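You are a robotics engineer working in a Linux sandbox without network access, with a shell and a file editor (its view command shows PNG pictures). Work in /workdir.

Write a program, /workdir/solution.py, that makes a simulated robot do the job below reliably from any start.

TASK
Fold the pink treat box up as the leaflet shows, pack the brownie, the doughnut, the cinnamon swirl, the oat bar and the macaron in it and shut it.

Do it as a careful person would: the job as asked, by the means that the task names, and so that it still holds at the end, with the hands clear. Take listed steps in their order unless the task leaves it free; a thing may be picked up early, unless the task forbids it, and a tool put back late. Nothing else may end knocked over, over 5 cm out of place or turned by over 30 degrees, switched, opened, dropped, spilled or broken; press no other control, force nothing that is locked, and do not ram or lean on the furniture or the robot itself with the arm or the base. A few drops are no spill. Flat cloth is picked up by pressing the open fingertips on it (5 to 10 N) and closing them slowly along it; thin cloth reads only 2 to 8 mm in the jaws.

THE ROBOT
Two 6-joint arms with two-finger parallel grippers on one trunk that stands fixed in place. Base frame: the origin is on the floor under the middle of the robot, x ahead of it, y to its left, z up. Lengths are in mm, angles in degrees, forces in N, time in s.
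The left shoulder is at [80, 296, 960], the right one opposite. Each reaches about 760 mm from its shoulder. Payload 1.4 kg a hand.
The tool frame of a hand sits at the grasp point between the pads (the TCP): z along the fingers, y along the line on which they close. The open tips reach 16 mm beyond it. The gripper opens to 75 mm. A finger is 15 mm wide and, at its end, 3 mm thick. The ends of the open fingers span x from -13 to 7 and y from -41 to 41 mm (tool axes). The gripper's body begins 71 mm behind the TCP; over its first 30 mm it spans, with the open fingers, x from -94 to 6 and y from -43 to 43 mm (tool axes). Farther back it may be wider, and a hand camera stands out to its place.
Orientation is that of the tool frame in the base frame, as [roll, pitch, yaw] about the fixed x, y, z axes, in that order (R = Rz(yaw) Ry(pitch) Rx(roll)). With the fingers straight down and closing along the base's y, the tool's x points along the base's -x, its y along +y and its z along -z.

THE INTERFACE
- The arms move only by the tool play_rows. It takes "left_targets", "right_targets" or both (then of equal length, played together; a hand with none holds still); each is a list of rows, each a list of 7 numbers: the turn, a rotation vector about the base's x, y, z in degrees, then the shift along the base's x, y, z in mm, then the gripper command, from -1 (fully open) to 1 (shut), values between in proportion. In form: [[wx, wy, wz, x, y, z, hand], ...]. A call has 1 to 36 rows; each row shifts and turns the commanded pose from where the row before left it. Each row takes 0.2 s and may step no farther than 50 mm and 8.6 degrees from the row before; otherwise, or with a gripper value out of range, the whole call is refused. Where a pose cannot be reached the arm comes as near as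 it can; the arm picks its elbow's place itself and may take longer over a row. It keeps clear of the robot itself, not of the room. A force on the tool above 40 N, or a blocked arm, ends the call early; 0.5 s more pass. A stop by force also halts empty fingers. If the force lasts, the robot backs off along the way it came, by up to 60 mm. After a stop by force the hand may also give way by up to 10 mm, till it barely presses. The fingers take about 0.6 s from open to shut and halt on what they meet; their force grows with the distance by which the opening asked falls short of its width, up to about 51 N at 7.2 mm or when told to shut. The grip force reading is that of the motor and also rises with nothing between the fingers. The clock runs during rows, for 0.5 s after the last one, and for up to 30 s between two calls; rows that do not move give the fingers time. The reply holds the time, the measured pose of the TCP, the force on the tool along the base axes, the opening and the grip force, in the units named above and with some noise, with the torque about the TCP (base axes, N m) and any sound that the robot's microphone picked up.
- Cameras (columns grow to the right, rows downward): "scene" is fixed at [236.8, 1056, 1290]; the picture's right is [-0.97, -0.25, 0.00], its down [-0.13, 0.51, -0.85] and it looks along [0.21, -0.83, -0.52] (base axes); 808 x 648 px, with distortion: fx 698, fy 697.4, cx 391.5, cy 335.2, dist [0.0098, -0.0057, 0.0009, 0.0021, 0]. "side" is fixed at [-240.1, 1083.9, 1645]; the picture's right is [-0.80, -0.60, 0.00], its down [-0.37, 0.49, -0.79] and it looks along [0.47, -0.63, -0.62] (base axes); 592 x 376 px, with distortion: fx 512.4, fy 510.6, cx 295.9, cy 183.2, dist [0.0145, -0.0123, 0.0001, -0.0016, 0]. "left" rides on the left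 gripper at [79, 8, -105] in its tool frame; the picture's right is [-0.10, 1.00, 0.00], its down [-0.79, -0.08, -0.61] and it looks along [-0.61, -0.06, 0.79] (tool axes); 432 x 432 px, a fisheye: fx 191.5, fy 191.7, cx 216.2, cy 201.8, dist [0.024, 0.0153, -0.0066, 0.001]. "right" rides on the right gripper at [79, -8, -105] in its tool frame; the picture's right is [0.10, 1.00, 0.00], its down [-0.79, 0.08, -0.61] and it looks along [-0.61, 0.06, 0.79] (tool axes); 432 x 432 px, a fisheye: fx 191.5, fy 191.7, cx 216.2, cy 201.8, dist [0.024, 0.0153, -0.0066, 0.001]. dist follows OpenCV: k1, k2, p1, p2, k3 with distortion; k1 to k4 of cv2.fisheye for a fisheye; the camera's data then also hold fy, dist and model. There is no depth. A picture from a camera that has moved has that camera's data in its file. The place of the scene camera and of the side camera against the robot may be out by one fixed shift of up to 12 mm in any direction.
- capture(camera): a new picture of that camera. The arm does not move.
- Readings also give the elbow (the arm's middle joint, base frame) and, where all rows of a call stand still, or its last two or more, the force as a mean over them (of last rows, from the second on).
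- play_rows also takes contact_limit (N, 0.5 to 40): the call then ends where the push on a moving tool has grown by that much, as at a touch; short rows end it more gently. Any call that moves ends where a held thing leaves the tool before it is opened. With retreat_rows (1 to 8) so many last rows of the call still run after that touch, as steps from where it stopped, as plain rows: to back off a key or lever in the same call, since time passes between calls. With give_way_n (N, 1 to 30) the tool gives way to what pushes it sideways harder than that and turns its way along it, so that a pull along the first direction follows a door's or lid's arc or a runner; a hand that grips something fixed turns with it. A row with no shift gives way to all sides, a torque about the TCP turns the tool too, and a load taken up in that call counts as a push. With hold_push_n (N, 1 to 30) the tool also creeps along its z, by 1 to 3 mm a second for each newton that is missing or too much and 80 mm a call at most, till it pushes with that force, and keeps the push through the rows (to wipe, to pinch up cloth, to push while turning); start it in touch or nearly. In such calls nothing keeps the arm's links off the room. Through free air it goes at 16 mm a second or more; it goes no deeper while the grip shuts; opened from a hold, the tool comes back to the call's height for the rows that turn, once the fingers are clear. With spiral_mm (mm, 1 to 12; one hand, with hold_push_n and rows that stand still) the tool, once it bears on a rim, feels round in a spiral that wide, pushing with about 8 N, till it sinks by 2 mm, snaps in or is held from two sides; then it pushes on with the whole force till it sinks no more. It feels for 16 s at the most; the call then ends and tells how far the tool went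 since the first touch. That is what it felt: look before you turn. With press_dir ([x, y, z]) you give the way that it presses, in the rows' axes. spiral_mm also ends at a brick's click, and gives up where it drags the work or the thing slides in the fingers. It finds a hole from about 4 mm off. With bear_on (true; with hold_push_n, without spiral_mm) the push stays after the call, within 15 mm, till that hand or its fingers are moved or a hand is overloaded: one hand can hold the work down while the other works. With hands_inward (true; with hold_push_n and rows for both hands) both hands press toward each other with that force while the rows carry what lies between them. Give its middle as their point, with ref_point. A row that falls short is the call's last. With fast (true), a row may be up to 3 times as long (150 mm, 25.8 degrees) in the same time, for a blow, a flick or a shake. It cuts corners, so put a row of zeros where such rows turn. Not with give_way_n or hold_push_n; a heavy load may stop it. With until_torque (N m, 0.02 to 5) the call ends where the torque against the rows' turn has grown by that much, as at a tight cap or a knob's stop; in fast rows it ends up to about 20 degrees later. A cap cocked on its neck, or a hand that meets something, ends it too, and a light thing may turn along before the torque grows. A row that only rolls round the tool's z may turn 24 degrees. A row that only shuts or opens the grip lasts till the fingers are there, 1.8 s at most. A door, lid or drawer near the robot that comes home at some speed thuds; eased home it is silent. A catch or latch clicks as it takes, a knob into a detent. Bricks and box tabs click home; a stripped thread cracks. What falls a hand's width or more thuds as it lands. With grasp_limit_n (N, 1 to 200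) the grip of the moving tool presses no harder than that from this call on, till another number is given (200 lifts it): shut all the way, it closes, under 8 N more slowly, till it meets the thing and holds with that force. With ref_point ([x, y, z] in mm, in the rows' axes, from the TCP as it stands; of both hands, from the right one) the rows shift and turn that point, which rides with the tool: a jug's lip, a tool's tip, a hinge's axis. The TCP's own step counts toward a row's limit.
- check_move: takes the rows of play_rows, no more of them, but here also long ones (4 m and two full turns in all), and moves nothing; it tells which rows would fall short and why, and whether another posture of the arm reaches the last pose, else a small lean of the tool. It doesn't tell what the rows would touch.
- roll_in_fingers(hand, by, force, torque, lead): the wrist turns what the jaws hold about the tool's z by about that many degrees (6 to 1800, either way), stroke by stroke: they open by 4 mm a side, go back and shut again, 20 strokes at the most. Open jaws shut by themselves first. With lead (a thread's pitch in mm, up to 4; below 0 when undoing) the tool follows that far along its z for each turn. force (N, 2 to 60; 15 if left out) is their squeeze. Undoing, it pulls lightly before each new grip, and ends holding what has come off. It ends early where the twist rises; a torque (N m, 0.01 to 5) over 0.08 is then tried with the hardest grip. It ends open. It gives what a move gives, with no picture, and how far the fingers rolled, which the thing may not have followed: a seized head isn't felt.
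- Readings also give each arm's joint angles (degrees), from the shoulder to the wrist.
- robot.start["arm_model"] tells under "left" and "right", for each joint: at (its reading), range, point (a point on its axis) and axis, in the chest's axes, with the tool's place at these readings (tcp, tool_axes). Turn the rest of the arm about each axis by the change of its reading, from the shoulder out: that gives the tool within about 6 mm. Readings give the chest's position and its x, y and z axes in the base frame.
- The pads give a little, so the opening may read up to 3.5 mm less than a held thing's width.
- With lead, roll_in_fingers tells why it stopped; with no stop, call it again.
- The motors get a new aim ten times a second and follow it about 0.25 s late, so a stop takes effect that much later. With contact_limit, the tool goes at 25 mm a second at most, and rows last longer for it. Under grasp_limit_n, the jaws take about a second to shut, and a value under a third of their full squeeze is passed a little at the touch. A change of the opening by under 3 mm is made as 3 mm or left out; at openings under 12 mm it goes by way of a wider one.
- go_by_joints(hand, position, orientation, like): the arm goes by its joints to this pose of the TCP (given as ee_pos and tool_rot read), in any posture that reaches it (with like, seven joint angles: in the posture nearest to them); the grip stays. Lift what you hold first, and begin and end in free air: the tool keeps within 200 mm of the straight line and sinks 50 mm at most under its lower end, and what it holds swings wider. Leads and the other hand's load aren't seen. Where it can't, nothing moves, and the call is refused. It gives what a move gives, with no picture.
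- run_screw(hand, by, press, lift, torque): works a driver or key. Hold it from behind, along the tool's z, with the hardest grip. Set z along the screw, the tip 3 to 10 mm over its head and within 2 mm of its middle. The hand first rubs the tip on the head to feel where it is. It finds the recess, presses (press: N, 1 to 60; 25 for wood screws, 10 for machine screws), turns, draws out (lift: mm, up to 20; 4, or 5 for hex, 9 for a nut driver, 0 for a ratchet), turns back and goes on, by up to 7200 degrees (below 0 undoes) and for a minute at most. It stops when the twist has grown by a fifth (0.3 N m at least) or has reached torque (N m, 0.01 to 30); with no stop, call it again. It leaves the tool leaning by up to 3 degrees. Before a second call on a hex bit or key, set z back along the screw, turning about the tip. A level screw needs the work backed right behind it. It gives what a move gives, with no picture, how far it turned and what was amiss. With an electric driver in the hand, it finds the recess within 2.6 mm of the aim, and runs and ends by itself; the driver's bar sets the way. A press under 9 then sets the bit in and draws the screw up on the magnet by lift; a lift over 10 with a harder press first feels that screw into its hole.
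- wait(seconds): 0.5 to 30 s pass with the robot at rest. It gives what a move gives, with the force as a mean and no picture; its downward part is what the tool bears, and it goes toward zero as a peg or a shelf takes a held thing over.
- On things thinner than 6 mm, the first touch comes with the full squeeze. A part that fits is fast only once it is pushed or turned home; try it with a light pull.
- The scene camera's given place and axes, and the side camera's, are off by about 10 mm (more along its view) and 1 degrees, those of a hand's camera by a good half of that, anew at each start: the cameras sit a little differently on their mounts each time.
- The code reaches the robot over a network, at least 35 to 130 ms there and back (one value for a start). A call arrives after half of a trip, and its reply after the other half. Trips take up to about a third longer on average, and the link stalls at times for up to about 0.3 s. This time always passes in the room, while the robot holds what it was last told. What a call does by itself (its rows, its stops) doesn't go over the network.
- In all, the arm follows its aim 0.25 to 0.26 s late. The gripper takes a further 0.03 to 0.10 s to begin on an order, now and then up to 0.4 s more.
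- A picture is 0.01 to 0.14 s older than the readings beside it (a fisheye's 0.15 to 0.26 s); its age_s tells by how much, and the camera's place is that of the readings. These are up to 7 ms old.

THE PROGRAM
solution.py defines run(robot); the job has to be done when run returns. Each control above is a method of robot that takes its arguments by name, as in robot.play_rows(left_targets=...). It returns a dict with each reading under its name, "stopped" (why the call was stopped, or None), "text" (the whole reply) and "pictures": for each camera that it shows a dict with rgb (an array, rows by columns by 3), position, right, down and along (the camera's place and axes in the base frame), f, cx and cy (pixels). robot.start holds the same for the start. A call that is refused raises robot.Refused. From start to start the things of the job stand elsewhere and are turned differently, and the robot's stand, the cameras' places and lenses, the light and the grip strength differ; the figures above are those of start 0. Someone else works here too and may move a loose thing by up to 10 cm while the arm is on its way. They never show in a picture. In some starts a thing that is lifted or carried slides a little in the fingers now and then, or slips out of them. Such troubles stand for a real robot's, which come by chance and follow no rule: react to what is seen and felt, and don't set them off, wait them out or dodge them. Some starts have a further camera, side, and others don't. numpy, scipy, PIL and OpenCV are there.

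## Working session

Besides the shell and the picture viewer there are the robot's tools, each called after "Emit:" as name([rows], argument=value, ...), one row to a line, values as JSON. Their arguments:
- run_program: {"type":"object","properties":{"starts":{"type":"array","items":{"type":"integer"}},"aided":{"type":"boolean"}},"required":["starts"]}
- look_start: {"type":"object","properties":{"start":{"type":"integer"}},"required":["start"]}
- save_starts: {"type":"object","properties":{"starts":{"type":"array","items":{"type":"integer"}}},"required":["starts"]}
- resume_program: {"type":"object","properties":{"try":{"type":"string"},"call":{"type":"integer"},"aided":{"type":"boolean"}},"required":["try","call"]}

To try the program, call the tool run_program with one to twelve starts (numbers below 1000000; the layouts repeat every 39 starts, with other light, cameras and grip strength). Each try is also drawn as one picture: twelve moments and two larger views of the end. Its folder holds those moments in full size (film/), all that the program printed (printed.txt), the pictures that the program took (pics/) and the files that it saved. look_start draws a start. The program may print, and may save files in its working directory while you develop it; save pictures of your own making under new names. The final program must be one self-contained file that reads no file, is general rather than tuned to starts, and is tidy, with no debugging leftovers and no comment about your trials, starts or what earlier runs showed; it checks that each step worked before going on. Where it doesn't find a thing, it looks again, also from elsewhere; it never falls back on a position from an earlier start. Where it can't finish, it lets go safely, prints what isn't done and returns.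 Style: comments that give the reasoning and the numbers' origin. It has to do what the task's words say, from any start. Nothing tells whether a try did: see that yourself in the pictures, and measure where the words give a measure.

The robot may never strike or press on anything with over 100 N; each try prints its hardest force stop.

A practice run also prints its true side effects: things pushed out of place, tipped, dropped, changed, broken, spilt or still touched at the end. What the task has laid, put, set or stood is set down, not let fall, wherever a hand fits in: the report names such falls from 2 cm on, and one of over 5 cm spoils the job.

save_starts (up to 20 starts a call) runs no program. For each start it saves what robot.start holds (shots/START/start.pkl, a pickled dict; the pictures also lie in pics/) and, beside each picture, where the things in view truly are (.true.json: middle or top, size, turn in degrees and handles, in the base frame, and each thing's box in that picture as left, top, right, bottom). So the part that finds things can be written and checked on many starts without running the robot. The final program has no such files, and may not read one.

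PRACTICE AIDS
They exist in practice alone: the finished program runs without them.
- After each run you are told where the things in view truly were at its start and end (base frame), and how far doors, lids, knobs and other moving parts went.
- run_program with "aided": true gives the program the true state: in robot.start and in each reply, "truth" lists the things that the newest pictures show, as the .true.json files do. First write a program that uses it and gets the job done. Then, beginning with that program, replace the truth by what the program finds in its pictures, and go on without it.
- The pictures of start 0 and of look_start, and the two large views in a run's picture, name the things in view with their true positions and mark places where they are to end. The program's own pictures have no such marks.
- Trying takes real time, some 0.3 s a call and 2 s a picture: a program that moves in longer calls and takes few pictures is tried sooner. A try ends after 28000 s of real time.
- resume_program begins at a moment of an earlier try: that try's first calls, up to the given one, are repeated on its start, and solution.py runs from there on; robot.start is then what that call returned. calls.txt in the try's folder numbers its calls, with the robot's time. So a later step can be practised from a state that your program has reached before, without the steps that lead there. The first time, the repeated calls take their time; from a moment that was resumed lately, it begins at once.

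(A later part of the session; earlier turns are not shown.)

Emit:
resume_program(try="106_start46", call=773, aided=true)

```text
start 46: the program ran to its end; ended at 1354 s after 39 calls; force stops 0; side effects: none; picture: runs/109_start46/film.png
truly, at the start (base frame, mm): pink treat box middle [416.0, 268.0, 741.0], turned 38.0 degrees; brownie middle [547.0, -131.0, 766.0], turned 101.0 degrees; pink treat box inside top [415.0, 269.0, 743.0], turned 38.0 degrees; doughnut middle [463.0, -143.0, 763.0], turned 98.0 degrees; cinnamon swirl middle [378.0, -154.0, 763.0], turned 137.0 degrees; oat bar middle [510.0, -32.0, 763.0], turned -176.0 degrees; macaron middle [391.0, -48.0, 764.0], turned 97.0 degrees; pink treat box left side middle [318.0, 193.0, 741.0], turned to 0.0 degrees (shut 90.0, open 0.0); pink treat box left front ear middle [382.0, 109.0, 741.0], turned to -0.0 degrees (shut 90.0, open 0.0); pink treat box left back ear middle [254.0, 276.0, 741.0], turned to 0.0 degrees (shut 90.0, open 0.0); pink treat box front wall middle [480.0, 184.0, 741.0], turned to -0.0 degrees (shut 90.0, open 0.0); pink treat box back wall middle [351.0, 351.0, 741.0], turned to -0.0 degrees (shut 90.0, open 0.0); pink treat box wall top middle [499.0, 160.0, 741.0], turned to -0.0 degrees (shut 90.0, open 0.0); pink treat box left lid wing middle [199.0, 365.0, 741.0], turned to 0.0 degrees (shut 90.0, open 0.0); pink treat box inner wall middle [516.0, 137.0, 741.0], turned to -0.0 degrees (shut 90.0, open 0.0); pink treat box lid middle [290.0, 431.0, 741.0], turned to -0.0 degrees (shut 90.0, open 0.0)
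truly, at the end (base frame, mm): pink treat box middle [392.0, 104.0, 741.0], turned 1.0 degrees; brownie middle [348.0, 83.0, 757.0], turned -180.0 degrees; pink treat box inside top [392.0, 106.0, 743.0], turned 1.0 degrees; doughnut middle [338.0, 146.0, 754.0], turned 100.0 degrees; cinnamon swirl middle [441.0, 145.0, 754.0], turned 34.0 degrees; oat bar middle [429.0, 84.0, 754.0], turned -179.0 degrees; macaron middle [390.0, 155.0, 755.0], turned 10.0 degrees; pink treat box left back ear middle [324.0, 179.0, 768.0], turned to 89.6 degrees (shut 90.0, open 0.0); pink treat box back wall middle [391.0, 184.0, 768.0], turned to 89.3 degrees (shut 90.0, open 0.0); pink treat box right back ear middle [458.0, 181.0, 768.0], turned to 89.6 degrees (shut 90.0, open 0.0); pink treat box lid middle [392.0, 110.0, 793.0], turned to 92.2 degrees (shut 90.0, open 0.0); pink treat box left lid wing middle [302.0, 106.0, 772.0], turned to 94.7 degrees (shut 90.0, open 0.0); pink treat box left side middle [295.0, 103.0, 768.0], turned to 89.5 degrees (shut 90.0, open 0.0); serving board middle [458.0, -88.0, 746.0], turned 98.0 degrees; pink treat box right lid wing middle [481.0, 108.0, 772.0], turned to 97.4 degrees (shut 90.0, open 0.0); pink treat box right side middle [489.0, 106.0, 768.0], turned to 89.4 degrees (shut 90.0, open 0.0)
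truly, parts that move: pink treat box left side turns from 90 (shut) to 0 (open) degrees: 0 at the start, 0 to 89.6 on the way, 89.5 at the end; pink treat box left front ear turns from 90 (shut) to 0 (open) degrees: -0 at the start, -0 to 89.6 on the way, 89.6 at the end; pink treat box left back ear turns from 90 (shut) to 0 (open) degrees: 0 at the start, 0 to 90.1 on the way, 89.6 at the end; pink treat box front wall turns from 90 (shut) to 0 (open) degrees: -0 at the start, -0 to 89.5 on the way, 89.5 at the end; pink treat box back wall turns from 90 (shut) to 0 (open) degrees: -0 at the start, -0 to 90.5 on the way, 89.3 at the end; pink treat box wall top turns from 90 (shut) to 0 (open) degrees: -0 at the start, -0 to 88.5 on the way, 88.5 at the end; pink treat box left lid wing turns from 90 (shut) to 0 (open) degrees: 0 at the start, 0 to 94.8 on the way, 94.7 at the end; pink treat box inner wall turns from 90 (shut) to 0 (open) degrees: -0 at the start, -0 to 90.8 on the way, 90.8 at the end
```

```bash
cd /workdir; tools/lg 109_start46 20 | cut -c1-150 | sed -n 6,26p; grep -B17 "out of reach" runs/106_start49/log.txt | head -12 | cut -c1-130
```

```text
1285 look r swing_over+20 #3 d1 n91 a0.97 z-0.7 err -5.2,-2.3,0.3
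1286 m r swing_over+21 p15,-81,33 e-1,-1,-0 F-1,-2,1 g0.0/39 | 393,142,0
1289 m l swing_over+24 p-0,121,164 e-0,3,-3 F2,1,-0 g0.0/37 | 394,142,0 LID=7 FL=57
1291 m l swing_over+26 p-0,82,127 e0,2,1 F0,1,1 g0.0/37 | 394,142,0 BW=87
1296 m l swing_over+28 p0,45,80 e-1,-5,5 F0,0,3 g0.0/36 | 393,140,1 LBE=90 BW=90 LID=60
1298 m r tuck+10 p16,-147,101 e-1,1,-1 F0,-0,-2 g0.0/39 | 393,140,1
1299 look r tuck+11 #4 d8 n137 a0.95 z-0.5 err -5.9,-0.4,-0.1 BW=88(90) LID=62(60) FL=57(56)
1301 m r tuck+12 p16,-104,99 e-0,1,1 F-2,-4,0 g0.0/39 | 393,140,1
1302 look r tuck+13 #5 d5 n58 a0.96 z-0.3 err -3.7,-4.2,0.0 BW=88(90) LID=63(60) FL=56(56)
1308 m r tuck+17 p15,-60,67 e-3,-8,-6 F1,-1,0 g0.0/39 | 393,140,1 BW=87 LID=65 FL=97
1310 m r tuck+20 p15,-60,67 e-3,-8,-6 F2,-1,-0 g0.0/39 | 393,140,1
1311 m r tuck+25 p17,-55,51 e-1,-4,-1 F-1,-2,1 g0.0/39 | 393,141,1 BW=85 LID=69
1316 m l tuck+26 p-2,12,70 e-3,7,8 F1,11,20 g0.0/38 | 393,124,1 RBE=90 BW=90 LID=72 FL=112
1318 m r tuck+28 p18,-112,111 e2,0,-1 F2,1,-0 g0.0/39 | 391,117,1 LID=78 FL=98
1328 m l press_home+2 p-0,-37,55 e-1,3,2 F-0,2,3 g0.0/37 | 392,104,1 LID=92 FL=88
1337 m l press_home+4 p-0,-36,133 e0,0,-2 F0,-0,-1 g0.0/37 | 392,104,1
1347 look r look_from_front+3 #6 d33 n243 a0.99 z-1.7 err -2.9,-0.7,-0.6 BW=88(89) LID=92(92) FL=88(88)
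1354 DONE shut the lid RS=89 LS=90 RBE=90 LBE=90 RFE=90 LFE=90 FW=90 WT=88 IW=91 BW=89 LID=92 RW=97 LW=95 FL=88 389,103,0 m(-1,51,15/9) c(50,40,14/33)
1354 FINISHED
52   t l stroke+7 p122,1,81 e-2,1,1 F-4,2,-0 g63.9/0 | 435,113,4
53   look l stroke+7 #0 d2 n191 a0.99 z-0.2 err -3.2,4.8,0.6
55   t l stroke+7 p125,-3,21 e2,-3,-7 F3,1,10 g64.2/1 m-0 | 442,111,4
56   look l stroke+7 #1 d11 n130 a0.99 z1.5 err -0.1,3.4,0.2
59   m l stroke+10 p118,-2,7 e6,-2,4 F3,1,6 g63.9/0 m-5 | 451,108,3
61   m l stroke+18 p113,1,3 e15,-9,15 F2,2,16 g63.9/0 | 451,108,3
62   m l stroke+18 p110,1,0 e31,-15,18 F1,3,21 g64.2/1 | 451,108,3
63   m l stroke+18 p109,1,-1 e38,-18,20 F5,1,25 g64.2/1 | 451,108,3
65   m l stroke+20 p117,2,-2 e30,-16,21 F5,0,22 g43.1/1 | 450,108,3
67   m l stroke+26 p112,2,1 e59,-24,30 F6,2,24 g37.8/0 | 450,108,3
69   m l stroke+26 p106,3,3 e82,-30,48 F6,-1,22 g37.5/0 | 450,108,3
72   m l stroke+31 p111,1,31 e2,1,-0 F2,-1,-1 g57.7/0 | 444,108,3
```

```bash
cd /workdir; wc -l src/*.py; cat src/9_job.py; cat src/8c_shut.py
```

```text
  208 src/1_geom.py
  278 src/2_blank.py
   84 src/3_calib.py
  187 src/4_arm.py
  127 src/5_box.py
  220 src/6_fold.py
  142 src/7_walls.py
  133 src/8a_treats.py
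  286 src/8b_pack.py
  101 src/8c_shut.py
  275 src/9_job.py
 2041 total

# -------------------------------------------------------------------------------- the job

# Calibration poses: how far from the arm's foot they are centred, then for each the hand's
# (yaw, lean, toward) and the fingertips' (ahead, left, height).  They spread all joint angles.
LOOKS = {
    "left": (340, [(0, 0, 0, -20, 30, 150), (80, 0, 0, 0, -40, 110), (80, 30, 0, 60, 20, 80),
                   (0, 30, 90, 0, 100, 80), (0, 30, -90, 20, -70, 80), (-70, 20, 180, -20, 50, 90),
                   (-85, 25, 0, 90, 60, 80), (-85, 0, 0, 40, 20, 50)]),
    "right": (420, [(0, 0, 0, 0, -60, 130), (50, 0, 0, 20, -70, 110), (45, 25, -55, 60, -90, 90),
                    (0, 25, 0, 100, -40, 110), (0, 35, 0, 140, 10, 75), (-40, 30, -30, 90, -20, 75),
                    (-50, 25, 70, 50, 10, 90), (-50, 0, 0, 20, 20, 80)])}


class Job:
    """The steps of the job.  Each one raises Stopped unless it is seen to have worked."""

    def __init__(self, robot):
        self.link = Link(robot)
        self.left, self.right = Arm(self.link, "left"), Arm(self.link, "right")
        self.box = self.room = self.packer = None

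    def calibrate(self, arm, box_sigma):
        centre, looks = LOOKS[arm.side]
        azimuth = bearing(self.box.pose[:3, 3] - MOUNT[arm.side])
        frame, shots = planar(*MOUNT[arm.side][:2], azimuth, TABLE) @ shift(centre, 0, 0), []
        arm.anchor()
        for yaw, lean, toward, *spot in looks:
            options = [frame @ tool_at(hanging(k * yaw, k * lean, toward), spot)
                       for k in (1, 0.85, 0.7, 0.5)]
            arm.travel(max(options, key=lambda T: min(5, arm.margin(T))), OPEN)
            self.link.wait(0.5)
            shots.append((self.link.capture(arm.side), arm.read))
        arm.calibration, self.box.pose = calibrate(arm.side, shots, self.box.pose,
                                                   self.box.angles, box_sigma)
        return [view for view, _ in shots]

    def survey(self):
        cameras = list(self.link.robot.start["pictures"])
        place = find_blank([self.link.capture(camera) for camera in cameras])
        if place is None:
            raise Stopped("the blank is not in sight")
        self.box = Box(self.link, place)
        views = self.calibrate(self.left, (40, 40, 5))
        self.left.park()
        views += [self.box.register(camera) for camera in cameras if camera not in MOUNT]
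        self.room = Room([self.left.view(), self.right.view(), *views], self.box.pose)

    def draw_near(self, hinge):
        """Slide the box under a fingertip until the left hand can work at hinge(box)."""
        arm, box = self.left, self.box

        def ease(place):
            return hinge(Box(self.link, planar(*place, TABLE))).ease

        for _ in range(4):
            if ease(box.place) > 1:
                return
            places = [box.place + (x, y, 0) for x in range(-180, 61, 20) for y in range(-80, 161, 20)
                      if box.place[0] + x > self.room.edge + 85]
            cost = self.room.crowding(places, box.angles) + norm(places - box.place) / 15
            goal = places[np.argmin(cost - [3 * ease(place) for place in places])]
            upright = hanging(bearing(box.pose[:3, 3] - MOUNT["left"]))
            R = arm.above(tool_at(upright, apply(box.pose, (0, 30, 0))), 60)[:3, :3]

            def spot(place, z):
                return tool_at(R, apply(planar(*place, TABLE), (0, 30, z)))

            box.approach(arm, lambda: spot(box.place, 60), 0)
            # 10 N of pressure; the table's friction then takes about 5.5 N to overcome.
            force = vec(*5.5 * polar(bearing(goal - box.place)), -10)
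            route = self.room.route(box.place, goal, box.angles)
            arm.follow([(spot(box.place, 8), 0)]
                       + [(loaded("left", spot(box.place, 1), force * EZ), 0)] * 3
                       + [(loaded("left", spot(place, 1), force), 0) for place in route], pace=10)
            arm.follow([(shift(0, 0, z) @ arm.now, 0) for z in (0, 5, 70)])
            box.pose = planar(*goal, TABLE)
            box.look(arm)
        raise Stopped("the blank does not slide")

    def carry(self, goal):
        """Slide the box to a place by the upright panel that the left hand holds."""
        arm, box = self.left, self.box
        grip = inv(box.pose) @ arm.target
        arm.follow([(planar(*place, TABLE) @ grip, 0)
                    for place in self.room.route(box.place, goal, box.angles)])
        box.pose = planar(*goal, TABLE)

    def bring(self, least_y, tolerance=(15, 25, 8), spot=None):
        """Move the box to its working place by its right side, unless it is there."""
        arm, box = self.left, self.box
        goal = self.room.place(box.angles, least_y, spot)

        def right_side(box):
            return Hinge(box, arm, (96.5, 0), 0, [(0, 0, 30), (0, 0, 70)])

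        for slack in (1, 1.5, 2, 3):
            if (np.abs(box.place - goal) / tolerance < slack).all():
                return
            self.right.park()
            self.draw_near(right_side)
            hinge = right_side(box)
            hinge.way_round = max((1, -1), key=lambda way: min(
                arm.margin(planar(*place, TABLE) @ tool_at(hanging(90 * way), (96.5, 0, 30)))
                for place in (box.place, goal)))
            u = 40 * cos(box.angles["right side"])
            hinge.approach(0, u, 70, TIP, 40, 115)
            arm.follow([(hinge.at(0, u, 32), 40), (hinge.at(0, 0, 32), 0)], squeeze=25)
            arm.check_grip("right side", *ONE_LAYER)
            self.carry(goal)
            arm.follow([(hinge.at(0, u, z), 40) for z in (32, 32, 32, 75)], squeeze=200)
            box.look(arm)
        raise Stopped("the box does not come to its working place")

    def fold_flap(self, name, least_y, top, seconds):
        """Fold a flap from flat.  One that points at the robot is lifted farther out."""
        flap, near = Flap(self.box, self.left, name), name.startswith("left")
        if flap.angle < 18:
            if near:
                self.bring(least_y, (6, 40, 3), flap.edge)
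            flap.lift()
        flap.pinch()
        if near:
            self.carry(self.room.place({**self.box.angles, name: 90}, least_y))
        flap.overfold(top, seconds)
        return flap

    def fold_side(self, name):
        if name == "right side":
            self.draw_near(lambda box: Flap(box, self.left, name))
        else:
            self.bring(190)
        self.fold_flap(name, 190, 136, 6)
        self.box.check(name, 65)

    def calibrate_right(self):
        self.bring(190)
        self.left.park()
        self.calibrate(self.right, (0.5, 0.5, 0.1))
        self.right.park()

    def lift_inner_wall(self):
        self.bring(190)
        Flap(self.box, self.left, "inner wall").lift()

    def fold_ear(self, name):
        # The farther out the table's edge keeps the box, the more it has to be before the arm.
        self.bring(190 + 2 * max(0, self.room.edge - 285), (20, 20, 10))
        fold_ear(self.box, self.left, name)
        self.box.check(name, 60)

    def raise_front(self):
        if self.box.angles["inner wall"] < 12:
            self.lift_inner_wall()
        self.bring(190, (25, 30, 12))
        pin_base(self.box, self.left)
        raise_front_wall(self.box, self.right)
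        self.right.park()
        self.left.move(shift(0, 15, 90) @ self.left.now)
        self.box.check("front wall", 25)

    def lock_front(self):
        box, left, right = self.box, self.left, self.right
        if box.angles["wall top"] > 80:             # a hand was stopped only after the click
            return
        self.bring(140)
        pin_base(box, left)
        hinge = Hinge(box, right, (-55, -79), -90, [(-35, 70, 80), (0, 0, 60), (0, 0, 17)], CANTS[3:])
        square = {name: 90 for name in PANELS if name.endswith(("side", "ear", "front wall"))}
        self.link.sounds, sprung = "", None
        try:
            roll_inner_wall(hinge)
            sprung = box.angles, box.ranges
            box.angles, box.ranges = {**box.angles, **square, "wall top": 55, "inner wall": 121}, {}
            left.follow([(shift(*box.pose[:3, :3] @ away) @ left.now, 0)
                         for away in ((0, 0, 8), (0, 25, 80), (65, 25, 80))])
            for y in (-75, -78, -72, -75):
                if press_wall_top(box, left, 70, y, hinge) and "click" in self.link.sounds:
                    break
        finally:
            if "click" in self.link.sounds:
                box.angles.update({"wall top": 88, "inner wall": 92})
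            elif sprung:
                box.angles, box.ranges = sprung
            rise = TABLE + 90 - apply(left.now, TIP)[2]
            left.follow([(shift(0, y, rise) @ left.now, 0) for y in (10, 130)])
            if hinge.where(TIP)[1] < 45:
                let_front_wall_go(hinge)
        right.park()
        if "click" not in self.link.sounds:
            raise Stopped("the tabs have not clicked")

    def fold_lid_part(self, name):
        self.bring(140, (20, 40, 10))
        if name == "flap":
            # Left at about 55 degrees, it keeps clear of the wings, and is tucked in later.
            self.fold_flap(name, 140, 108, 0)
            self.box.check(name, 35)
        else:
            self.fold_flap(name, 140, 125, 2).flatten(160 if name == "right wing" else 150)
            self.box.check(name, 72)

    def raise_back(self):
        self.bring(140, (20, 40, 10))
        crease_back_wall(self.box, self.left)
        press_wall_top(self.box, self.left, 0, -76)   # each grip on it eases the tabs out a little

    def pack(self):
        self.bring(100, (45, 45, 20) if self.packer else (20, 20, 10))
        self.packer = self.packer or Packer(self.box, self.room, self.left, self.right)
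        self.link.food = True
        self.packer.pack_one()

    def shut(self):
        box, lid = self.box, Lid(self.box, self.left, self.right)
        self.right.park()
        if box.angles["lid"] < 10:
            self.bring(100, (40, 40, 15))
        lid.swing_over()
        try:
            lid.tuck()
            lid.press_home()
        finally:
            box.expect({"back wall": (89, 35, 90), "lid": (91, 25, 93), "flap": (88, 30, 90)})
        lid.look_from_front()
        self.right.park()
        box.check("lid", 175 - box.angles["back wall"])

    def steps(self):
        """(what is done, method, arguments), in order."""
        return [("find the blank", self.survey),
                ("fold the right side", self.fold_side, "right side"),
                ("calibrate the right arm", self.calibrate_right),
                ("fold the left side", self.fold_side, "left side"),
                ("lift the inner wall's edge", self.lift_inner_wall),
                *((f"fold the {where} ear", self.fold_ear, f"{where} ear")
                  for where in ("right front", "left front", "left back", "right back")),
                ("raise the front wall", self.raise_front),
                ("lock the front wall", self.lock_front),
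                *((f"fold the lid's {name}", self.fold_lid_part, name)
                  for name in ("flap", "right wing", "left wing")),
                ("raise the back wall", self.raise_back),
                *((f"pack treat {i + 1} of 5", self.pack) for i in range(len(TREATS))),
                ("shut the lid", self.shut)]

    def clear_hands(self):
        for action in (Arm.withdraw, Arm.park):
            for arm in sorted((self.left, self.right), key=lambda a: -a.now[2, 3]):
                try:
                    action(arm)
                except Stopped as why:
                    print(why)

    def attempt(self, what, method, *arguments):
        for _ in range(4):
            try:
                return method(*arguments)
            except Stopped as why:
                print(f"{what}: {why}")
                self.clear_hands()
                if self.room:
                    self.box.search(self.left.view())
        raise Failed(what)


def run(robot):
    job = Job(robot)
    steps = job.steps()
    for i, step in enumerate(steps):
        try:
            job.attempt(*step)
        except Failed:
            print("Not done:", ", ".join(what for what, *_ in steps[i:]))
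            return
    print("The box is folded, packed and shut.")


# ------------------------------------------------------------------------------- shutting

class Lid:
    """Shuts the lid.  The left hand pushes it from behind; the right hand first keeps the box
    from sliding away and then serves as a shoehorn for the flap."""

    HORN = vec(7, 0, 16)            # the corner of the right fingertips that is lowest when canted

    def __init__(self, box, left, right):
        self.box, self.left, self.right = box, left, right
        self.back = Hinge(box, left, (0, 79), 90,
                          [(-20, 150, 70), (-40, 10, 160), (-40, 0, 100), (0, -130, 56)])
        self.front = Hinge(box, right, (10, 79), -90,
                           [(-45, 160, 35), (5, 190, 76), (-28, 141, 48)], CANTS[4:])

    def pushing(self, angle, r, lean, force=0.0, wall=90.0, off=0.0):
        """The left fingertips on the lid's back, r from its hinge."""
        normal = polar(wall + angle - 90)
        spot = 53.2 * polar(wall) + r * polar(wall + angle) + (CARD + off) * normal + (0, CARD / 2)
        return self.back.at(lean, *spot, TIP, *force * normal[::-1]), 0

    def horn(self, lean, u, z, force=0.0):
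        return self.front.at(lean, u, z, self.HORN, 0, force), 0

    def swing_over(self):
        """Raise the lid and hold it 30 degrees short of shut."""
        box, left, right = self.box, self.left, self.right
        wall, angle = box.angles["back wall"], box.angles["lid"]

        def under(wall, lean, depth, off=0.0):
            """The side of the fingers against the lid's far edge, that far up from their tips."""
            edge = 53.2 * polar(wall) + 149.3 * polar(wall + angle)
            spot = edge - depth * polar(lean + 90) + (finger_thickness(depth) + off) * polar(lean)
            return self.back.at(lean, *spot), 0

        low = wall + angle < 65
        height = 165 if low else 235

        def behind():
            return (under(wall, -20, 40, 40) if low else self.pushing(angle, 115, -40, 0, wall, 30))[0]

        # From behind the lid the camera would see only its shadowed side, so it looks from above.
        box.approach(left, lambda: left.above(behind(), height), 0, height)
        left.travel(behind(), 0, height)
        self.front.approach(-45, 185, 40, self.HORN, 0, 90)
        right.follow([self.horn(-45, 157, 31)])
        box.expect({"back wall": (48, 20, 90), "lid": (35, 0, 70)})     # if it has to be let go
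        if low:
            left.follow([under(wall + (75 - wall - angle) * k, -20 - 20 * k, 40 - 10 * k)
                         for k in np.linspace(0, 1, 10)], pace=20)
        left.follow([self.pushing(angle, 115, -40), self.pushing(angle, 70, -40, 1.5)], pace=20)
        box.pose = box.pose @ shift(0, -6, 0)       # it has slid up to the right hand
        left.follow([self.pushing(a, 70 + 0.7 * a, a / 6 - 40, 2.5 - a / 50)
                     for a in np.linspace(angle + 5, 56, 12)]
                    # Back toward the hinge, to leave room; the crease takes 150 N mm.
                    + [self.pushing(56, r, -30, 150 / r) for r in np.linspace(110, 35, 8)], pace=12)

    def tuck(self):
        """Bend the flap under, and let it slide down the right fingers into the box."""
        box, left, right = self.box, self.left, self.right

        def flap_edge():
            angle = box.angles["back wall"] + box.angles["lid"]
            return ((53.2 * polar(box.angles["back wall"]) + 147.8 * polar(angle)
                     + 44 * polar(angle + box.angles["flap"])) * (-1, 1) + (0, CARD / 2))

        box.expect({"back wall": (88, 84, 90), "lid": (62, 45, 75), "flap": (57, 30, 80)})
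        right.follow([self.horn(-45, 225, 45), self.horn(-35, 225, 100)])
        box.look(right)
        right.follow([self.horn(-10, *flap_edge() + (30, 0)), self.horn(5, *flap_edge() + (18, -12))])
        box.look(right)
        # The fingers sink as the flap's edge does, or it would jam against them like a pawl.  They
        # pass 7 mm over the front wall, and end 9 mm inside it and 12 mm below its top.
        u, z = np.maximum(flap_edge() + (6, -12), 70)
        right.follow([self.horn(5 - 30 * k, u + (141 - u) * k, z + (64 - z) * k ** 0.8, 3.5 * k)
                      for k in np.linspace(0, 1, 16)], pace=6)
        for force in (3.5, 5, 6.5):
            right.follow([self.horn(-25, 141, 64, force)] * 3, pace=6)
            if self.front.where(self.HORN)[0] < 140:
                break
        else:
            raise Stopped("the flap does not bend under")
        right.follow([self.horn(-28, 139, 44, force)] * 3, pace=6)
        left.follow([self.pushing(a, r, -30, 4) for a, r in ((62, 50), (64, 65), (68, 70), (76, 74),
                                                            (83, 78), (83, 78))], pace=3)
        right.follow([self.horn(-35, 155, 70, 1), self.horn(-35, 190, 110)], pace=12)
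        right.park()

    def press_home(self):
        left = self.left
        left.follow([self.pushing(a, r, -10, 3) for a, r in ((83, 100), (85, 120), (91, 120))], pace=4)
        left.link.wait(5)                           # the creases set meanwhile
        left.follow([(shift(0, 0, z) @ left.now, 0) for z in (10, 80)], pace=10)
        left.park()

    def look_from_front(self):
        """From low before the box, a lid that has come up again stands out against the table."""
        self.right.travel(self.horn(-35, 225, 70)[0], 0, 100)
        self.box.look(self.right)
```

```bash
cd /workdir; cat src/6_fold.py
```

```text
# ------------------------------------------------------------------------- folding a flap

PAD = vec(-3, 0, 16)                # the middle of the fingers' ends, which span x = -13 to 7
ONE_LAYER = (1.2, 5)                # bounds of the opening with card in the jaws; it reads 2.4


class Hinge:
    """Poses for one arm in the upright plane across a hinge of the box.

    u runs outward from the hinge and z up from the table.  The jaws close along u.  lean swings
    the fingers outward in that plane; cant swings them sideways, which only serves the reach.
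    The hand's way round and its cant are chosen so that the given (lean, u, z) are in reach."""

    def __init__(self, box, arm, point, leaves, needed, cants=(0,)):
        self.box, self.arm, self.frame = box, arm, planar(*point, leaves)

        def ease(choice):
            self.way_round, self.cant = choice
            return min(8, *(arm.margin(self.at(*n)) for n in needed)) - abs(self.cant) / 10

        self.ease = ease(max(itertools.product((1, -1), cants), key=ease))

    def inner(self, gap):
        """The tip of the finger on the box's side, in the tool frame."""
        return TIP + EY * self.way_round * (gap / 2 + 1)

    def outer(self, gap):
        return TIP - EY * self.way_round * gap / 2

    def at(self, lean, u, z, point=TIP, press=0.0, pull=0.0):
        """The pose with that point of the tool at (u, z), pressing down and pulling inward."""
        R = turn(EY, -lean) @ turn(EX, self.cant) @ hanging(90 * self.way_round)
        frame = self.box.pose @ self.frame
        # The links bend by 0.2 mm per newton, which the joints do not show.
        T = frame @ tool_at(R, (u, 0, z - 0.2 * press), point)
        force = frame[:3, :3] @ (-pull, 0, -press)
        return loaded(self.arm.side, T, force, point) if press or pull else T

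    def where(self, point):
        """(u, z) of a point of the tool."""
        return apply(inv(self.box.pose @ self.frame) @ self.arm.now, point)[::2]

    def approach(self, lean, u, z, point, opening, height=80):
        self.box.approach(self.arm, lambda: self.at(lean, u, z, point), opening, height)


class Flap(Hinge):
    """A panel that lies on the table, and the hand that folds it up."""

    # Where on its hinge each flap is worked, and how wide it is there.
    SPOTS = {"right side": (96.5, 0, 53.5), "left side": (-96.5, 0, 53.5),
             "inner wall": (-20, -139, 51.5), "flap": (0, 280, 44),
             "right wing": (92, 215, 45), "left wing": (-92, 215, 45)}

    def __init__(self, box, arm, name):
        self.name, (*point, self.width) = name, self.SPOTS[name]
        super().__init__(box, arm, point, PANELS[name][2],
                         [(-6, 25, 25), (46, 15, 22), (47, -25, 25), (0, 0, 45)])

    @property
    def angle(self):
        return self.box.angles[self.name]

    @property
    def edge(self):
        return apply(self.frame, (self.width, 0, 0))

    def expect(self, angle, low, high):
        self.box.expect({self.name: (angle, low, high)})

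    def stroke(self, top, squeeze, height):
        """Bend the flap up by about top degrees; tells whether its edge was held to the end.

        One fingertip pins the card just inside the hinge, the other pad bites on the flap's cut
        edge, and the hand rolls over the pinning tip."""
        arm, width, gap = self.arm, self.width, self.width + 10
        outer = self.outer(gap)
        self.approach(-6, width + 5, 25, outer, gap, height)
        while top > 32 and arm.margin(self.at(top, -15, CARD, self.inner(width))) < 3:
            top -= 1
        arm.follow([(self.at(-6, width + u, z, outer), gap)
                    for u, z in ((5, 4), (5, -0.7), (-6, -0.7))], pace=6)
        # That has nudged the blank along, so its edge is now known to lie at the fingertip.
        nudged = shift(min(0, self.where(outer)[0] - width + 0.5), 0, 0)
        self.box.pose = self.box.pose @ self.frame @ nudged @ inv(self.frame)
        press = 3
        for pull in (2, 5, 6):
            press = arm.trim(press, 27)
            arm.move(self.at(-3.5, width - 1, 0, outer, press, pull), pace=6)
        u = self.where(self.inner(gap))[0]
        arm.move(self.at(-2.5, u + 3, CARD, self.inner(gap - 3), press, 6), gap - 25, rows=3,
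                 twirl=2, squeeze=squeeze)
        pin = self.inner(arm.gap)
        u = self.where(pin)[0]
        for leans in np.array_split(np.arange(0, top + 1, 2.3), top // 15):
            press = arm.trim(press, 26 if leans[0] < 30 else 19)
            arm.follow([(self.at(lean, u, CARD, pin, press, 6), gap - 25) for lean in leans],
                       twirl=5)
        held, gap = arm.reading("gripper_force") > 6, arm.gap
        u, z = self.where(self.inner(gap))
        z = max(CARD, z)
        arm.follow([(self.at(top, u, z, self.inner(gap), 4), gap + 3)]
                   + [(self.at(top, u - back, z + up, self.inner(gap + wider), press), gap + wider)
                      for wider, back, up, press in ((8, 0, 0, 2), (14, 0, 1, 0), (20, 3, 5, 0),
                                                     (20, 5, 12, 0))], pace=12)
        return held

    def lift(self):
        """Raise the flap's edge far enough for a finger to get behind it."""
        height = 80
        for _ in range(6):
            fresh = self.angle < 5          # an unbroken crease lets the edge slip early anyway
            try:
                held = self.stroke(*((32, 15) if fresh else (46, 20)), height) and not fresh
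                height = 30
            except Stopped as why:
                if "force" not in str(why):
                    raise
                self.arm.withdraw()
                held, height = False, 80
            self.expect(28 if held else 14, 5, 40)
            self.box.look(self.arm)
            if not fresh and self.angle > (16 if held else 22):
                return
        raise Stopped(f"the {self.name} does not come up")

    def pinch(self):
        """Shut the jaws on the raised flap while rising, which levers it upright."""
        arm, width, angle = self.arm, self.width, self.angle
        edge_u, edge_z = width * polar(angle) + (0, CARD / 2)
        depth = min(24, edge_z - 5)                 # how far up the outer pad the edge lies
        gap, z = max(30, edge_u + 14), edge_z - depth
        self.approach(0, edge_u + 7, edge_z + 2 if angle < 40 else width + 12, self.outer(gap), gap,
                      25 if angle < 40 else 80)
        self.expect(max(angle, 45), 0, 95)
        arm.move(self.at(0, edge_u + 7, z, self.outer(gap)))
        angles = np.arange(angle, 91)
        spans = (depth * cos(angles) + CARD) / sin(angles)  # the jaws' opening at each angle
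        way = []
        for span in np.r_[np.arange(spans[0], 6, -4), CARD]:
            a = np.interp(-span, -spans, angles)
            # At first the hinge is pressed on the table, whose friction helps the edge to bite.
            u, z = width * polar(a) + (CARD / 2, np.interp(a, (35, 65), (-1.5, 2.5)) - depth)
            way += [(self.at(0, u, z, self.outer(span)), span - 4 if span > 15 else 0)] * 2
        arm.follow(way[:1] * 2, pace=4, squeeze=25)
        arm.follow(way, pace=8)
        arm.check_grip(self.name, *ONE_LAYER)

    def overfold(self, top, seconds):
        """Turn the held flap about its hinge to top degrees, let the crease set, and let go."""
        arm, hinge = self.arm, TIP + EZ * (self.where(TIP)[1] - CARD)
        u = self.where(hinge)[0]
        arm.follow([(self.at(lean, u, CARD / 2, hinge), 0) for lean in np.linspace(0, top - 90, 9)])
        arm.check_grip(self.name, *ONE_LAYER)
        if seconds:
            arm.link.wait(seconds)
        arm.follow([(self.at(lean, u, 2, hinge), 0) for lean in np.linspace(top - 90, -3, 8)]
                   + [(self.at(-3, u, z, hinge), 40) for z in (2, 2, 45)], twirl=8.3, squeeze=200)
        # A crease keeps 0.51 of its greatest angle, and 0.59 if that was held for 6 s.
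        self.expect(top * (0.51 + 0.033 * seconds ** 0.5), 20, 95)
        self.box.look(arm)

    def flatten(self, top):
        """Press the standing flap far over: one finger pins its parent, the other one pushes."""
        arm, width, start, press = self.arm, self.width, self.angle, 16
        pin = self.inner(OPEN)
        self.approach(0, -42, width + 15, pin, OPEN, width + 15)
        arm.follow([(self.at(1, -42, 8, pin), OPEN)]
                   + [(self.at(2, -42, CARD, pin, k * press), OPEN) for k in (0, 0.4, 0.7, 1)],
                   pace=12)
        u = self.where(pin)[0]

        def pushing(angle):
            touch = 22 * polar(angle) + CARD / 2 * polar(angle - 90) - (u, CARD / 2)
            edge = touch + (width - 22) * polar(angle)
            lean = bearing(touch) * np.clip(0.1 + (angle - start) / 40, 0.1, 1)
            gap = min(OPEN, touch @ polar(lean) - 2, edge @ polar(lean) - 2)
            return loaded(arm.side, self.at(lean, u, CARD, self.inner(gap), press),
                          EZ * min(0, 7 * cos(angle)), self.outer(gap)), gap

        self.expect(90, 50, 110)
        arm.follow([pushing(angle) for angle in np.linspace(start, top, 28)], squeeze=18)
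        arm.link.wait(6)
        arm.follow([pushing(angle) for angle in np.linspace(top, start, 16)]
                   + [(self.at(2, u, CARD, pin, k * press), OPEN) for k in (0.6, 0.3, 0)]
                   + [(self.at(0, u, width + 25, pin), OPEN)])
        self.box.look(arm)


def fold_ear(box, arm, name):
    """Take an ear by its upper edge and swing it far in, pressing the box down meanwhile."""
    side, (sx, sy) = PANELS[name][0], np.sign(PANELS[name][1])
    top = 155                                       # springs back to about 85

    def grip(angle, way_round, up=0.0, wall=84.0):
        along, inward = way_round * EY, -sx * EX
        R = np.column_stack([along, np.cross(inward, along), inward])
        # The fingers widen toward their -x, and have to miss the side wall at the end.
        spot = (sx * (124.5 + up), sy * (126.7 if way_round == sy else 115.7), CARD / 2)
        ear = panel_poses({**FLAT, side: 84, name: angle})[name]
        return box.pose @ shift(sx * 40 * (cos(wall) - cos(84)), 0, 0) @ ear @ tool_at(R, spot, PAD)

    def pressed(angle):
        return loaded(arm.side, grip(angle, way), -EZ * np.interp(angle, (20, 90), (7, 10)), 0 * EZ)

    way = max((1, -1), key=lambda w: min(arm.margin(grip(angle, w))
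                                         for angle in np.linspace(0, top, 12)))
    box.approach(arm, lambda: grip(box.angles[name], way, 40, box.angles[side]), 40)
    start = box.angles[name]
    arm.follow([(grip(start, way, 0, box.angles[side]), 40), (grip(start, way), 0)], squeeze=30)
    arm.check_grip(name, *ONE_LAYER)
    box.expect({name: (85, 0, 95), side: (box.angles[side], 65, 90)})
    arm.follow([(pressed(angle), 0) for angle in np.linspace(start, top, 21)], twirl=8.3)
    arm.check_grip(name, *ONE_LAYER)
    arm.link.wait(3)
    arm.follow([(grip(angle, way), 0) for angle in np.linspace(top, 88, 9)]
               + [(grip(88, way, up), 30) for up in (0, 0, 55)], twirl=8.3, squeeze=200)
    box.look(arm)
```

```bash
cd /workdir; cat src/4_arm.py src/5_box.py
```

```text
# ------------------------------------------------------------------------- moving the arms

OPEN = 75.0                         # widest opening of the jaws


class Link:
    """The robot, with its newest readings and the sounds heard so far."""

    def __init__(self, robot):
        self.robot, self.readings, self.sounds = robot, robot.start, ""
        self.food = False                           # whether treats may lie in or over the box
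        self.lose_commands()

    def read(self, side):
        turned = Rotation.from_euler("xyz", self.readings[side + "_tool_rot"], degrees=True)
        return pose(turned.as_matrix(), self.readings[side + "_ee_pos"])

    def lose_commands(self):
        """After a stop both arms are commanded to where they are, give or take some millimetres."""
        self.commands, self.adrift = {side: self.read(side) for side in MOUNT}, set(MOUNT)

    def call(self, control, **arguments):
        try:
            reply = getattr(self.robot, control)(**arguments)
        except self.robot.Refused as refusal:
            raise Stopped(str(refusal)) from refusal
        if "left_ee_pos" in reply:
            self.readings = reply
        self.sounds += str(reply.get("heard", ""))
        return reply

    def capture(self, camera):
        return View(self.call("capture", camera=camera)["pictures"][camera], self.food)

    def wait(self, seconds):
        self.call("wait", seconds=seconds)


class Arm:
    """One arm, moved in true poses by way of its calibration."""

    def __init__(self, link, side):
        self.link, self.side, self.calibration = link, side, Calibration(side)
        self.target, self.opening = self.now, self.gap

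    def reading(self, name):
        return self.link.readings[f"{self.side}_{name}"]

    @property
    def read(self):
        return self.link.read(self.side)

    @property
    def now(self):
        return self.calibration.true(self.read)

    @property
    def gap(self):
        return self.reading("finger_gap")

    @property
    def pressing(self):
        """How hard the hand presses down."""
        return self.reading("ft_force")[2]

    def margin(self, T):
        """Positive where the arm can take a pose: the degrees left, with 2 mm counting as one."""
        q, stretch = solve(self.side, shift(*-self.calibration.foot) @ T)
        q = q - self.calibration.offsets
        return min(*(q - JOINT_MIN), *(JOINT_MAX - q), stretch / 2,
                   trunk_clearance(self.side, forward(self.side, q)) / 2)

    def trim(self, asked, wanted):
        """The next push to ask for: near the trunk the arm is up to twice as stiff as reckoned."""
        return np.clip(asked + np.clip(0.6 * (wanted - self.pressing), -8, 9), -6, wanted + 7)

    def view(self):
        self.link.wait(0.5)                         # a picture is older than the readings beside it
        view = self.link.capture(self.side)
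        view.pose = self.calibration.camera(self.read, view.pose)
        return view

    def rows_to(self, target, opening, pace, twirl):
        """The rows that take the commanded pose to a true pose.

        Near full stretch the elbow has to turn much faster, and would set the hand swinging."""
        def remaining():
            return np.r_[rotvec(goal @ inv(command)), (goal - command)[:3, 3]]

        self.target, self.opening = target, opening
        command, goal = self.link.commands[self.side], self.calibration.read(target)
        elbow = abs(joints(self.side, goal)[2] - joints(self.side, command)[2])
        count = max(1, norm(remaining()[:3]) / twirl, max(norm(remaining()[3:]), 3 * elbow) / pace)
        for left in range(int(np.ceil(count)), 0, -1):
            row = np.round(remaining() / left, 1)           # as the robot rounds them
            command[:] = pose(turn(row[:3]) @ command[:3, :3], command[:3, 3] + row[3:])
            yield np.r_[row, np.clip(1 - 2 * opening / OPEN, -1, 1)].tolist()

    def follow(self, way, pace=25.0, twirl=7.0, squeeze=None):
        """Go through (pose, opening) pairs, by at most pace mm and twirl degrees a row."""
        legs, rows = zip(*[(leg, row) for leg, stop in enumerate(way)
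                           for row in self.rows_to(*stop, pace, twirl)])
        limit = {"grasp_limit_n": squeeze} if squeeze else {}
        for i in range(0, len(rows), 36):
            reply = self.link.call("play_rows", **{self.side + "_targets": list(rows[i:i + 36])},
                                   **limit)
            why = reply["stopped"] or next((reply[k] for k in reply if "out of reach" in k), None)
            if why:
                self.link.lose_commands()
                # Card that yields in the jaws counts as lost; check_grip tells whether it is.
                eased = re.search(r"row (\d+).*held thing left", why)
                if not eased or self.link.food:
                    raise Stopped(f"{self.side} arm: {why}")
                return self.follow(way[legs[:i + int(eased[1])][-1]:], pace, twirl)

    def move(self, target, opening=None, rows=1, **options):
        """Go to a pose, and stay there for the rest of the rows."""
        self.follow([(target, self.opening if opening is None else opening)] * rows, **options)

    def check_grip(self, what, least, most):
        """Wait until the jaws have come to rest, and see that they hold something that thick."""
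        for _ in range(6):
            before = self.gap
            self.move(self.target)
            if abs(self.gap - before) < 0.4:
                break
        if not least < self.gap < most:
            raise Stopped(f"the {what} is not between the fingers")

    def above(self, T, height):
        """The pose with the tips over T's at that height, as upright as the reach allows."""
        tips = np.maximum(apply(T, TIP), (-np.inf, -np.inf, TABLE + height))
        upright = Rotation.align_vectors([-EZ], [T[:3, 2]])[0].as_matrix() @ T[:3, :3]
        outward = bearing(tips - MOUNT[self.side])
        options = [tool_at(hanging(yaw, lean, outward) @ DOWN @ upright, tips)
                   for lean in range(0, 61, 5) for yaw in (0, -8, 8, -16, 16, -30, 30)]
        return max(options, key=lambda option: min(9, self.margin(option)))

    def travel(self, target, opening, height=80, pace=45, squeeze=200):
        """Up to a height over the table, across and down to the target."""
        stations = [self.now, self.above(self.now, height), self.above(target, height), target]
        way = []
        for leg, (a, b) in enumerate(zip(stations, stations[1:])):
            # Turning joint by joint never crosses a limit; the tips are kept on their line.
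            qa, qb = joints(self.side, a), joints(self.side, b)
            for k in np.linspace(0, 1, int(np.abs(qb - qa).max() / 7.5) + 2)[1:]:
                T = forward(self.side, qa + k * (qb - qa))
                off = apply((1 - k) * a + k * b - T, TIP)
                T = shift(*(np.maximum(off, 0) * EZ if leg == 1 else off)) @ T
                short = 10 - trunk_clearance(self.side, self.calibration.read(T))
                way.append((shift(np.clip(short, 0, 40) * (k < 1), 0, 0) @ T,
                            opening if leg else self.opening))
        self.follow(way, pace, 8.3, squeeze)

    def park(self):
        """Out of the way of the other arm and of the cameras."""
        rest = vec(320, 440, 950) if self.side == "left" else vec(300, -400, 930)
        if norm(apply(self.now, TIP) - rest) > 30:
            self.travel(tool_at(hanging(), rest), OPEN, 150)

    def anchor(self):
        """In free air, make the commanded pose known again: rows only ever add to it.

        A stop shifts it, and so may a long, hard push."""
        if self.side in self.link.adrift or norm((self.now - self.target)[:3, 3]) > 3:
            here = self.calibration.read(self.now)
            angles = Rotation.from_matrix(here[:3, :3]).as_euler("xyz", degrees=True)
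            self.link.call("go_by_joints", hand=self.side, position=here[:3, 3].tolist(),
                           orientation=angles.tolist(), like=self.reading("joint angles"))
            self.link.commands[self.side] = here
            self.link.adrift.discard(self.side)

    def withdraw(self):
        """Let go, back out along the fingers and move away from the other hand."""
        aside = shift(0, np.sign(MOUNT[self.side][1] - self.now[1, 3]) * 70, 0)
        for _ in range(3):
            with suppress(Stopped):
                if apply(self.now, TIP)[2] < TABLE + 110:
                    gap = OPEN if self.gap > 1 else 0
                    self.move(self.now @ shift(0, 0, -4), gap, rows=3, squeeze=200)
                    self.move(shift(0, 0, 25) @ self.now @ shift(0, 0, -45), pace=12)
                self.move(self.above(aside @ self.now, 130))
                return self.anchor()
            with suppress(Stopped):
                self.anchor()



# ----------------------------------------------------------------- keeping track of the box

class Box:
    """What is known of the box: where it stands and how far its hinges are bent."""

    def __init__(self, link, place):
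        self.link, self.pose, self.angles = link, place, dict(FLAT)
        self.ranges, self.cameras = {}, {}

    def expect(self, hinges):
        """Tell what a move should have left hinges at, and their bounds: {name: (at, low, high)}."""
        self.angles.update({name: hinge[0] for name, hinge in hinges.items()})
        self.ranges = {name: hinge[1:] for name, hinge in hinges.items()}

    def check(self, name, least):
        if self.angles[name] < least:
            raise Stopped(f"the {name} stands at only {self.angles[name]:.0f} degrees")
        self.ranges = {}

    @property
    def place(self):
        return place_of(self.pose)

    def register(self, camera):
        """Correct a fixed camera's pose by the flat blank, which the left hand has measured."""
        view = self.link.capture(camera)
        near = fit_area([view], self.pose, FLAT, {})[0]
        seen = view.fit_outline(near, FLAT, (1, 1, 1, 15, 15, 15), {}, (8, 5, 3, 3))[0]
        view.pose = self.cameras[camera] = self.pose @ inv(seen) @ view.pose
        return view

    def fixed_views(self):
        views = [self.link.capture(camera) for camera in self.cameras]
        for view, T in zip(views, self.cameras.values()):
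            view.pose = T
        return views

    def search(self, view):
        """Find the box anew, in a hand's view and those of the fixed cameras."""
        views = [view, *self.fixed_views()]
        fits = [fit_area(views, self.pose @ planar(0, 0, yaw), self.angles, self.ranges)
                for yaw in (0, -35, 35)]
        self.pose, self.angles, _ = max(fits, key=lambda fit: fit[2])

    def look(self, arm):
        """Measure the box from a hand.  Gives how far it has moved at the fingertips."""
        view, tips = arm.view(), apply(arm.now, TIP)
        before = apply(inv(self.pose), tips)
        for last in (False, True):
            seen, angles, count = view.track(self.pose, self.angles, self.ranges)
            if view.agreement(seen, angles) > 0.85:
                break
            if last:
                raise Stopped("the box does not look as it should")
            self.search(view)
        local = apply(inv(seen), tips)
        moved = norm((local - before)[:2])
        if count > 50 or moved > 12:                # a view with few edges can only confirm
            # The box stands level; what tilt the fit has is taken out about the fingertips.
            self.pose = planar(*tips[:2], yaw_of(seen), TABLE) @ shift(*-local[:2], 0)
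        self.angles = angles
        return moved

    def approach(self, arm, target, opening, height=80):
        """Go to target(), a pose near the box, looking on the way: it may have been moved."""
        for _ in range(3):
            if arm.margin(target()) < -6:
                raise Stopped("the box is out of reach")
            arm.travel(arm.above(target(), height), opening, height)
            arm.anchor()
            if self.look(arm) < 25:
                arm.travel(target(), opening, height)
                if self.look(arm) < 12:
                    return
        raise Stopped("the box does not stay in its place")


class Room:
    """Where on the table the box may go."""

    CELL = 5

    def __init__(self, views, blank):
        """The first of the views is that of the parked left hand."""
        grids = [top_view(view, np.maximum(view.table, view.pink * view.silhouette(blank, FLAT)),
                          TABLE, self.CELL) for view in views]
        _, x, y = grids[0]
        free = np.uint8(np.max([grid[0] for grid in grids], axis=0) > 0.5)
        free = cv2.morphologyEx(free, cv2.MORPH_CLOSE, np.ones((5, 5)))
        # From elsewhere than over the near edge, its green face would pass for part of the top.
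        self.corner, self.edge = vec(x[0, 0], y[0, 0]), x[0, np.argmax(grids[0][0].mean(axis=0) > 0.3)]
        free[x < self.edge + 10] = 1                # card may stand out over the near edge
        self.clearance = self.CELL * (cv2.distanceTransform(free, cv2.DIST_L2, 3)
                                      - cv2.distanceTransform(1 - free, cv2.DIST_L2, 3))

    def crowding(self, places, angles):
        """For each (x, y, yaw) of the box, by how much it falls short of 20 mm of clearance."""
        if angles["front wall"] > 40:               # it then stands over the board and the treats
            angles = {**angles, "front wall": 85}
        outline = np.concatenate([apply(T, CORNERS[n]) for n, T in panel_poses(angles).items()])
        points = np.array([apply(planar(*place), outline)[:, :2] for place in places])
        return (20 - sample(self.clearance, (points - self.corner) / self.CELL).min(axis=1)).clip(0)

    def place(self, angles, least_y, spot=None):
        """A free (x, y, yaw) near the right arm, with the whole base on the table.

        Between x = 370 and 405 the left arm reaches all hinges.  Given a spot of the blank, it is
        one where a fingertip can be pressed on the table there instead: past the table's edge,
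        and past x = 280, for nearer to the trunk the force readings are too coarse."""
        xs = np.maximum(np.arange(370, 406 if spot is None else 476, 5), self.edge + 108)
        ys = np.arange(least_y, 340, 10)
        places = np.array(list(itertools.product(xs, ys, (0, -5, 5, -10))))
        cost = np.abs(places - (385, least_y, 0)) @ (0.2, 0.15, 0.5) + self.crowding(places, angles)
        if spot is not None:
            out = vec(*(apply(planar(*place), spot)[0] for place in places))
            cost += 2 * (max(280, self.edge + 20) - out).clip(0)
        return places[np.argmin(cost)]

    def route(self, start, goal, angles):
        """Places from start to goal, bowed aside as far as is needed to miss the other things."""
        k = np.linspace(0, 1, 13)[:, None]
        routes = {(x, y, 0): start + k * (goal - start) + 4 * k * (1 - k) * (x, y, 0)
                  for x in (0, -20, 20) for y in (0, -20, 20, 40, 60)}
        return routes[min(routes, key=lambda bow: norm(bow) / 10
                          + norm(self.crowding(routes[bow], angles)))]
```

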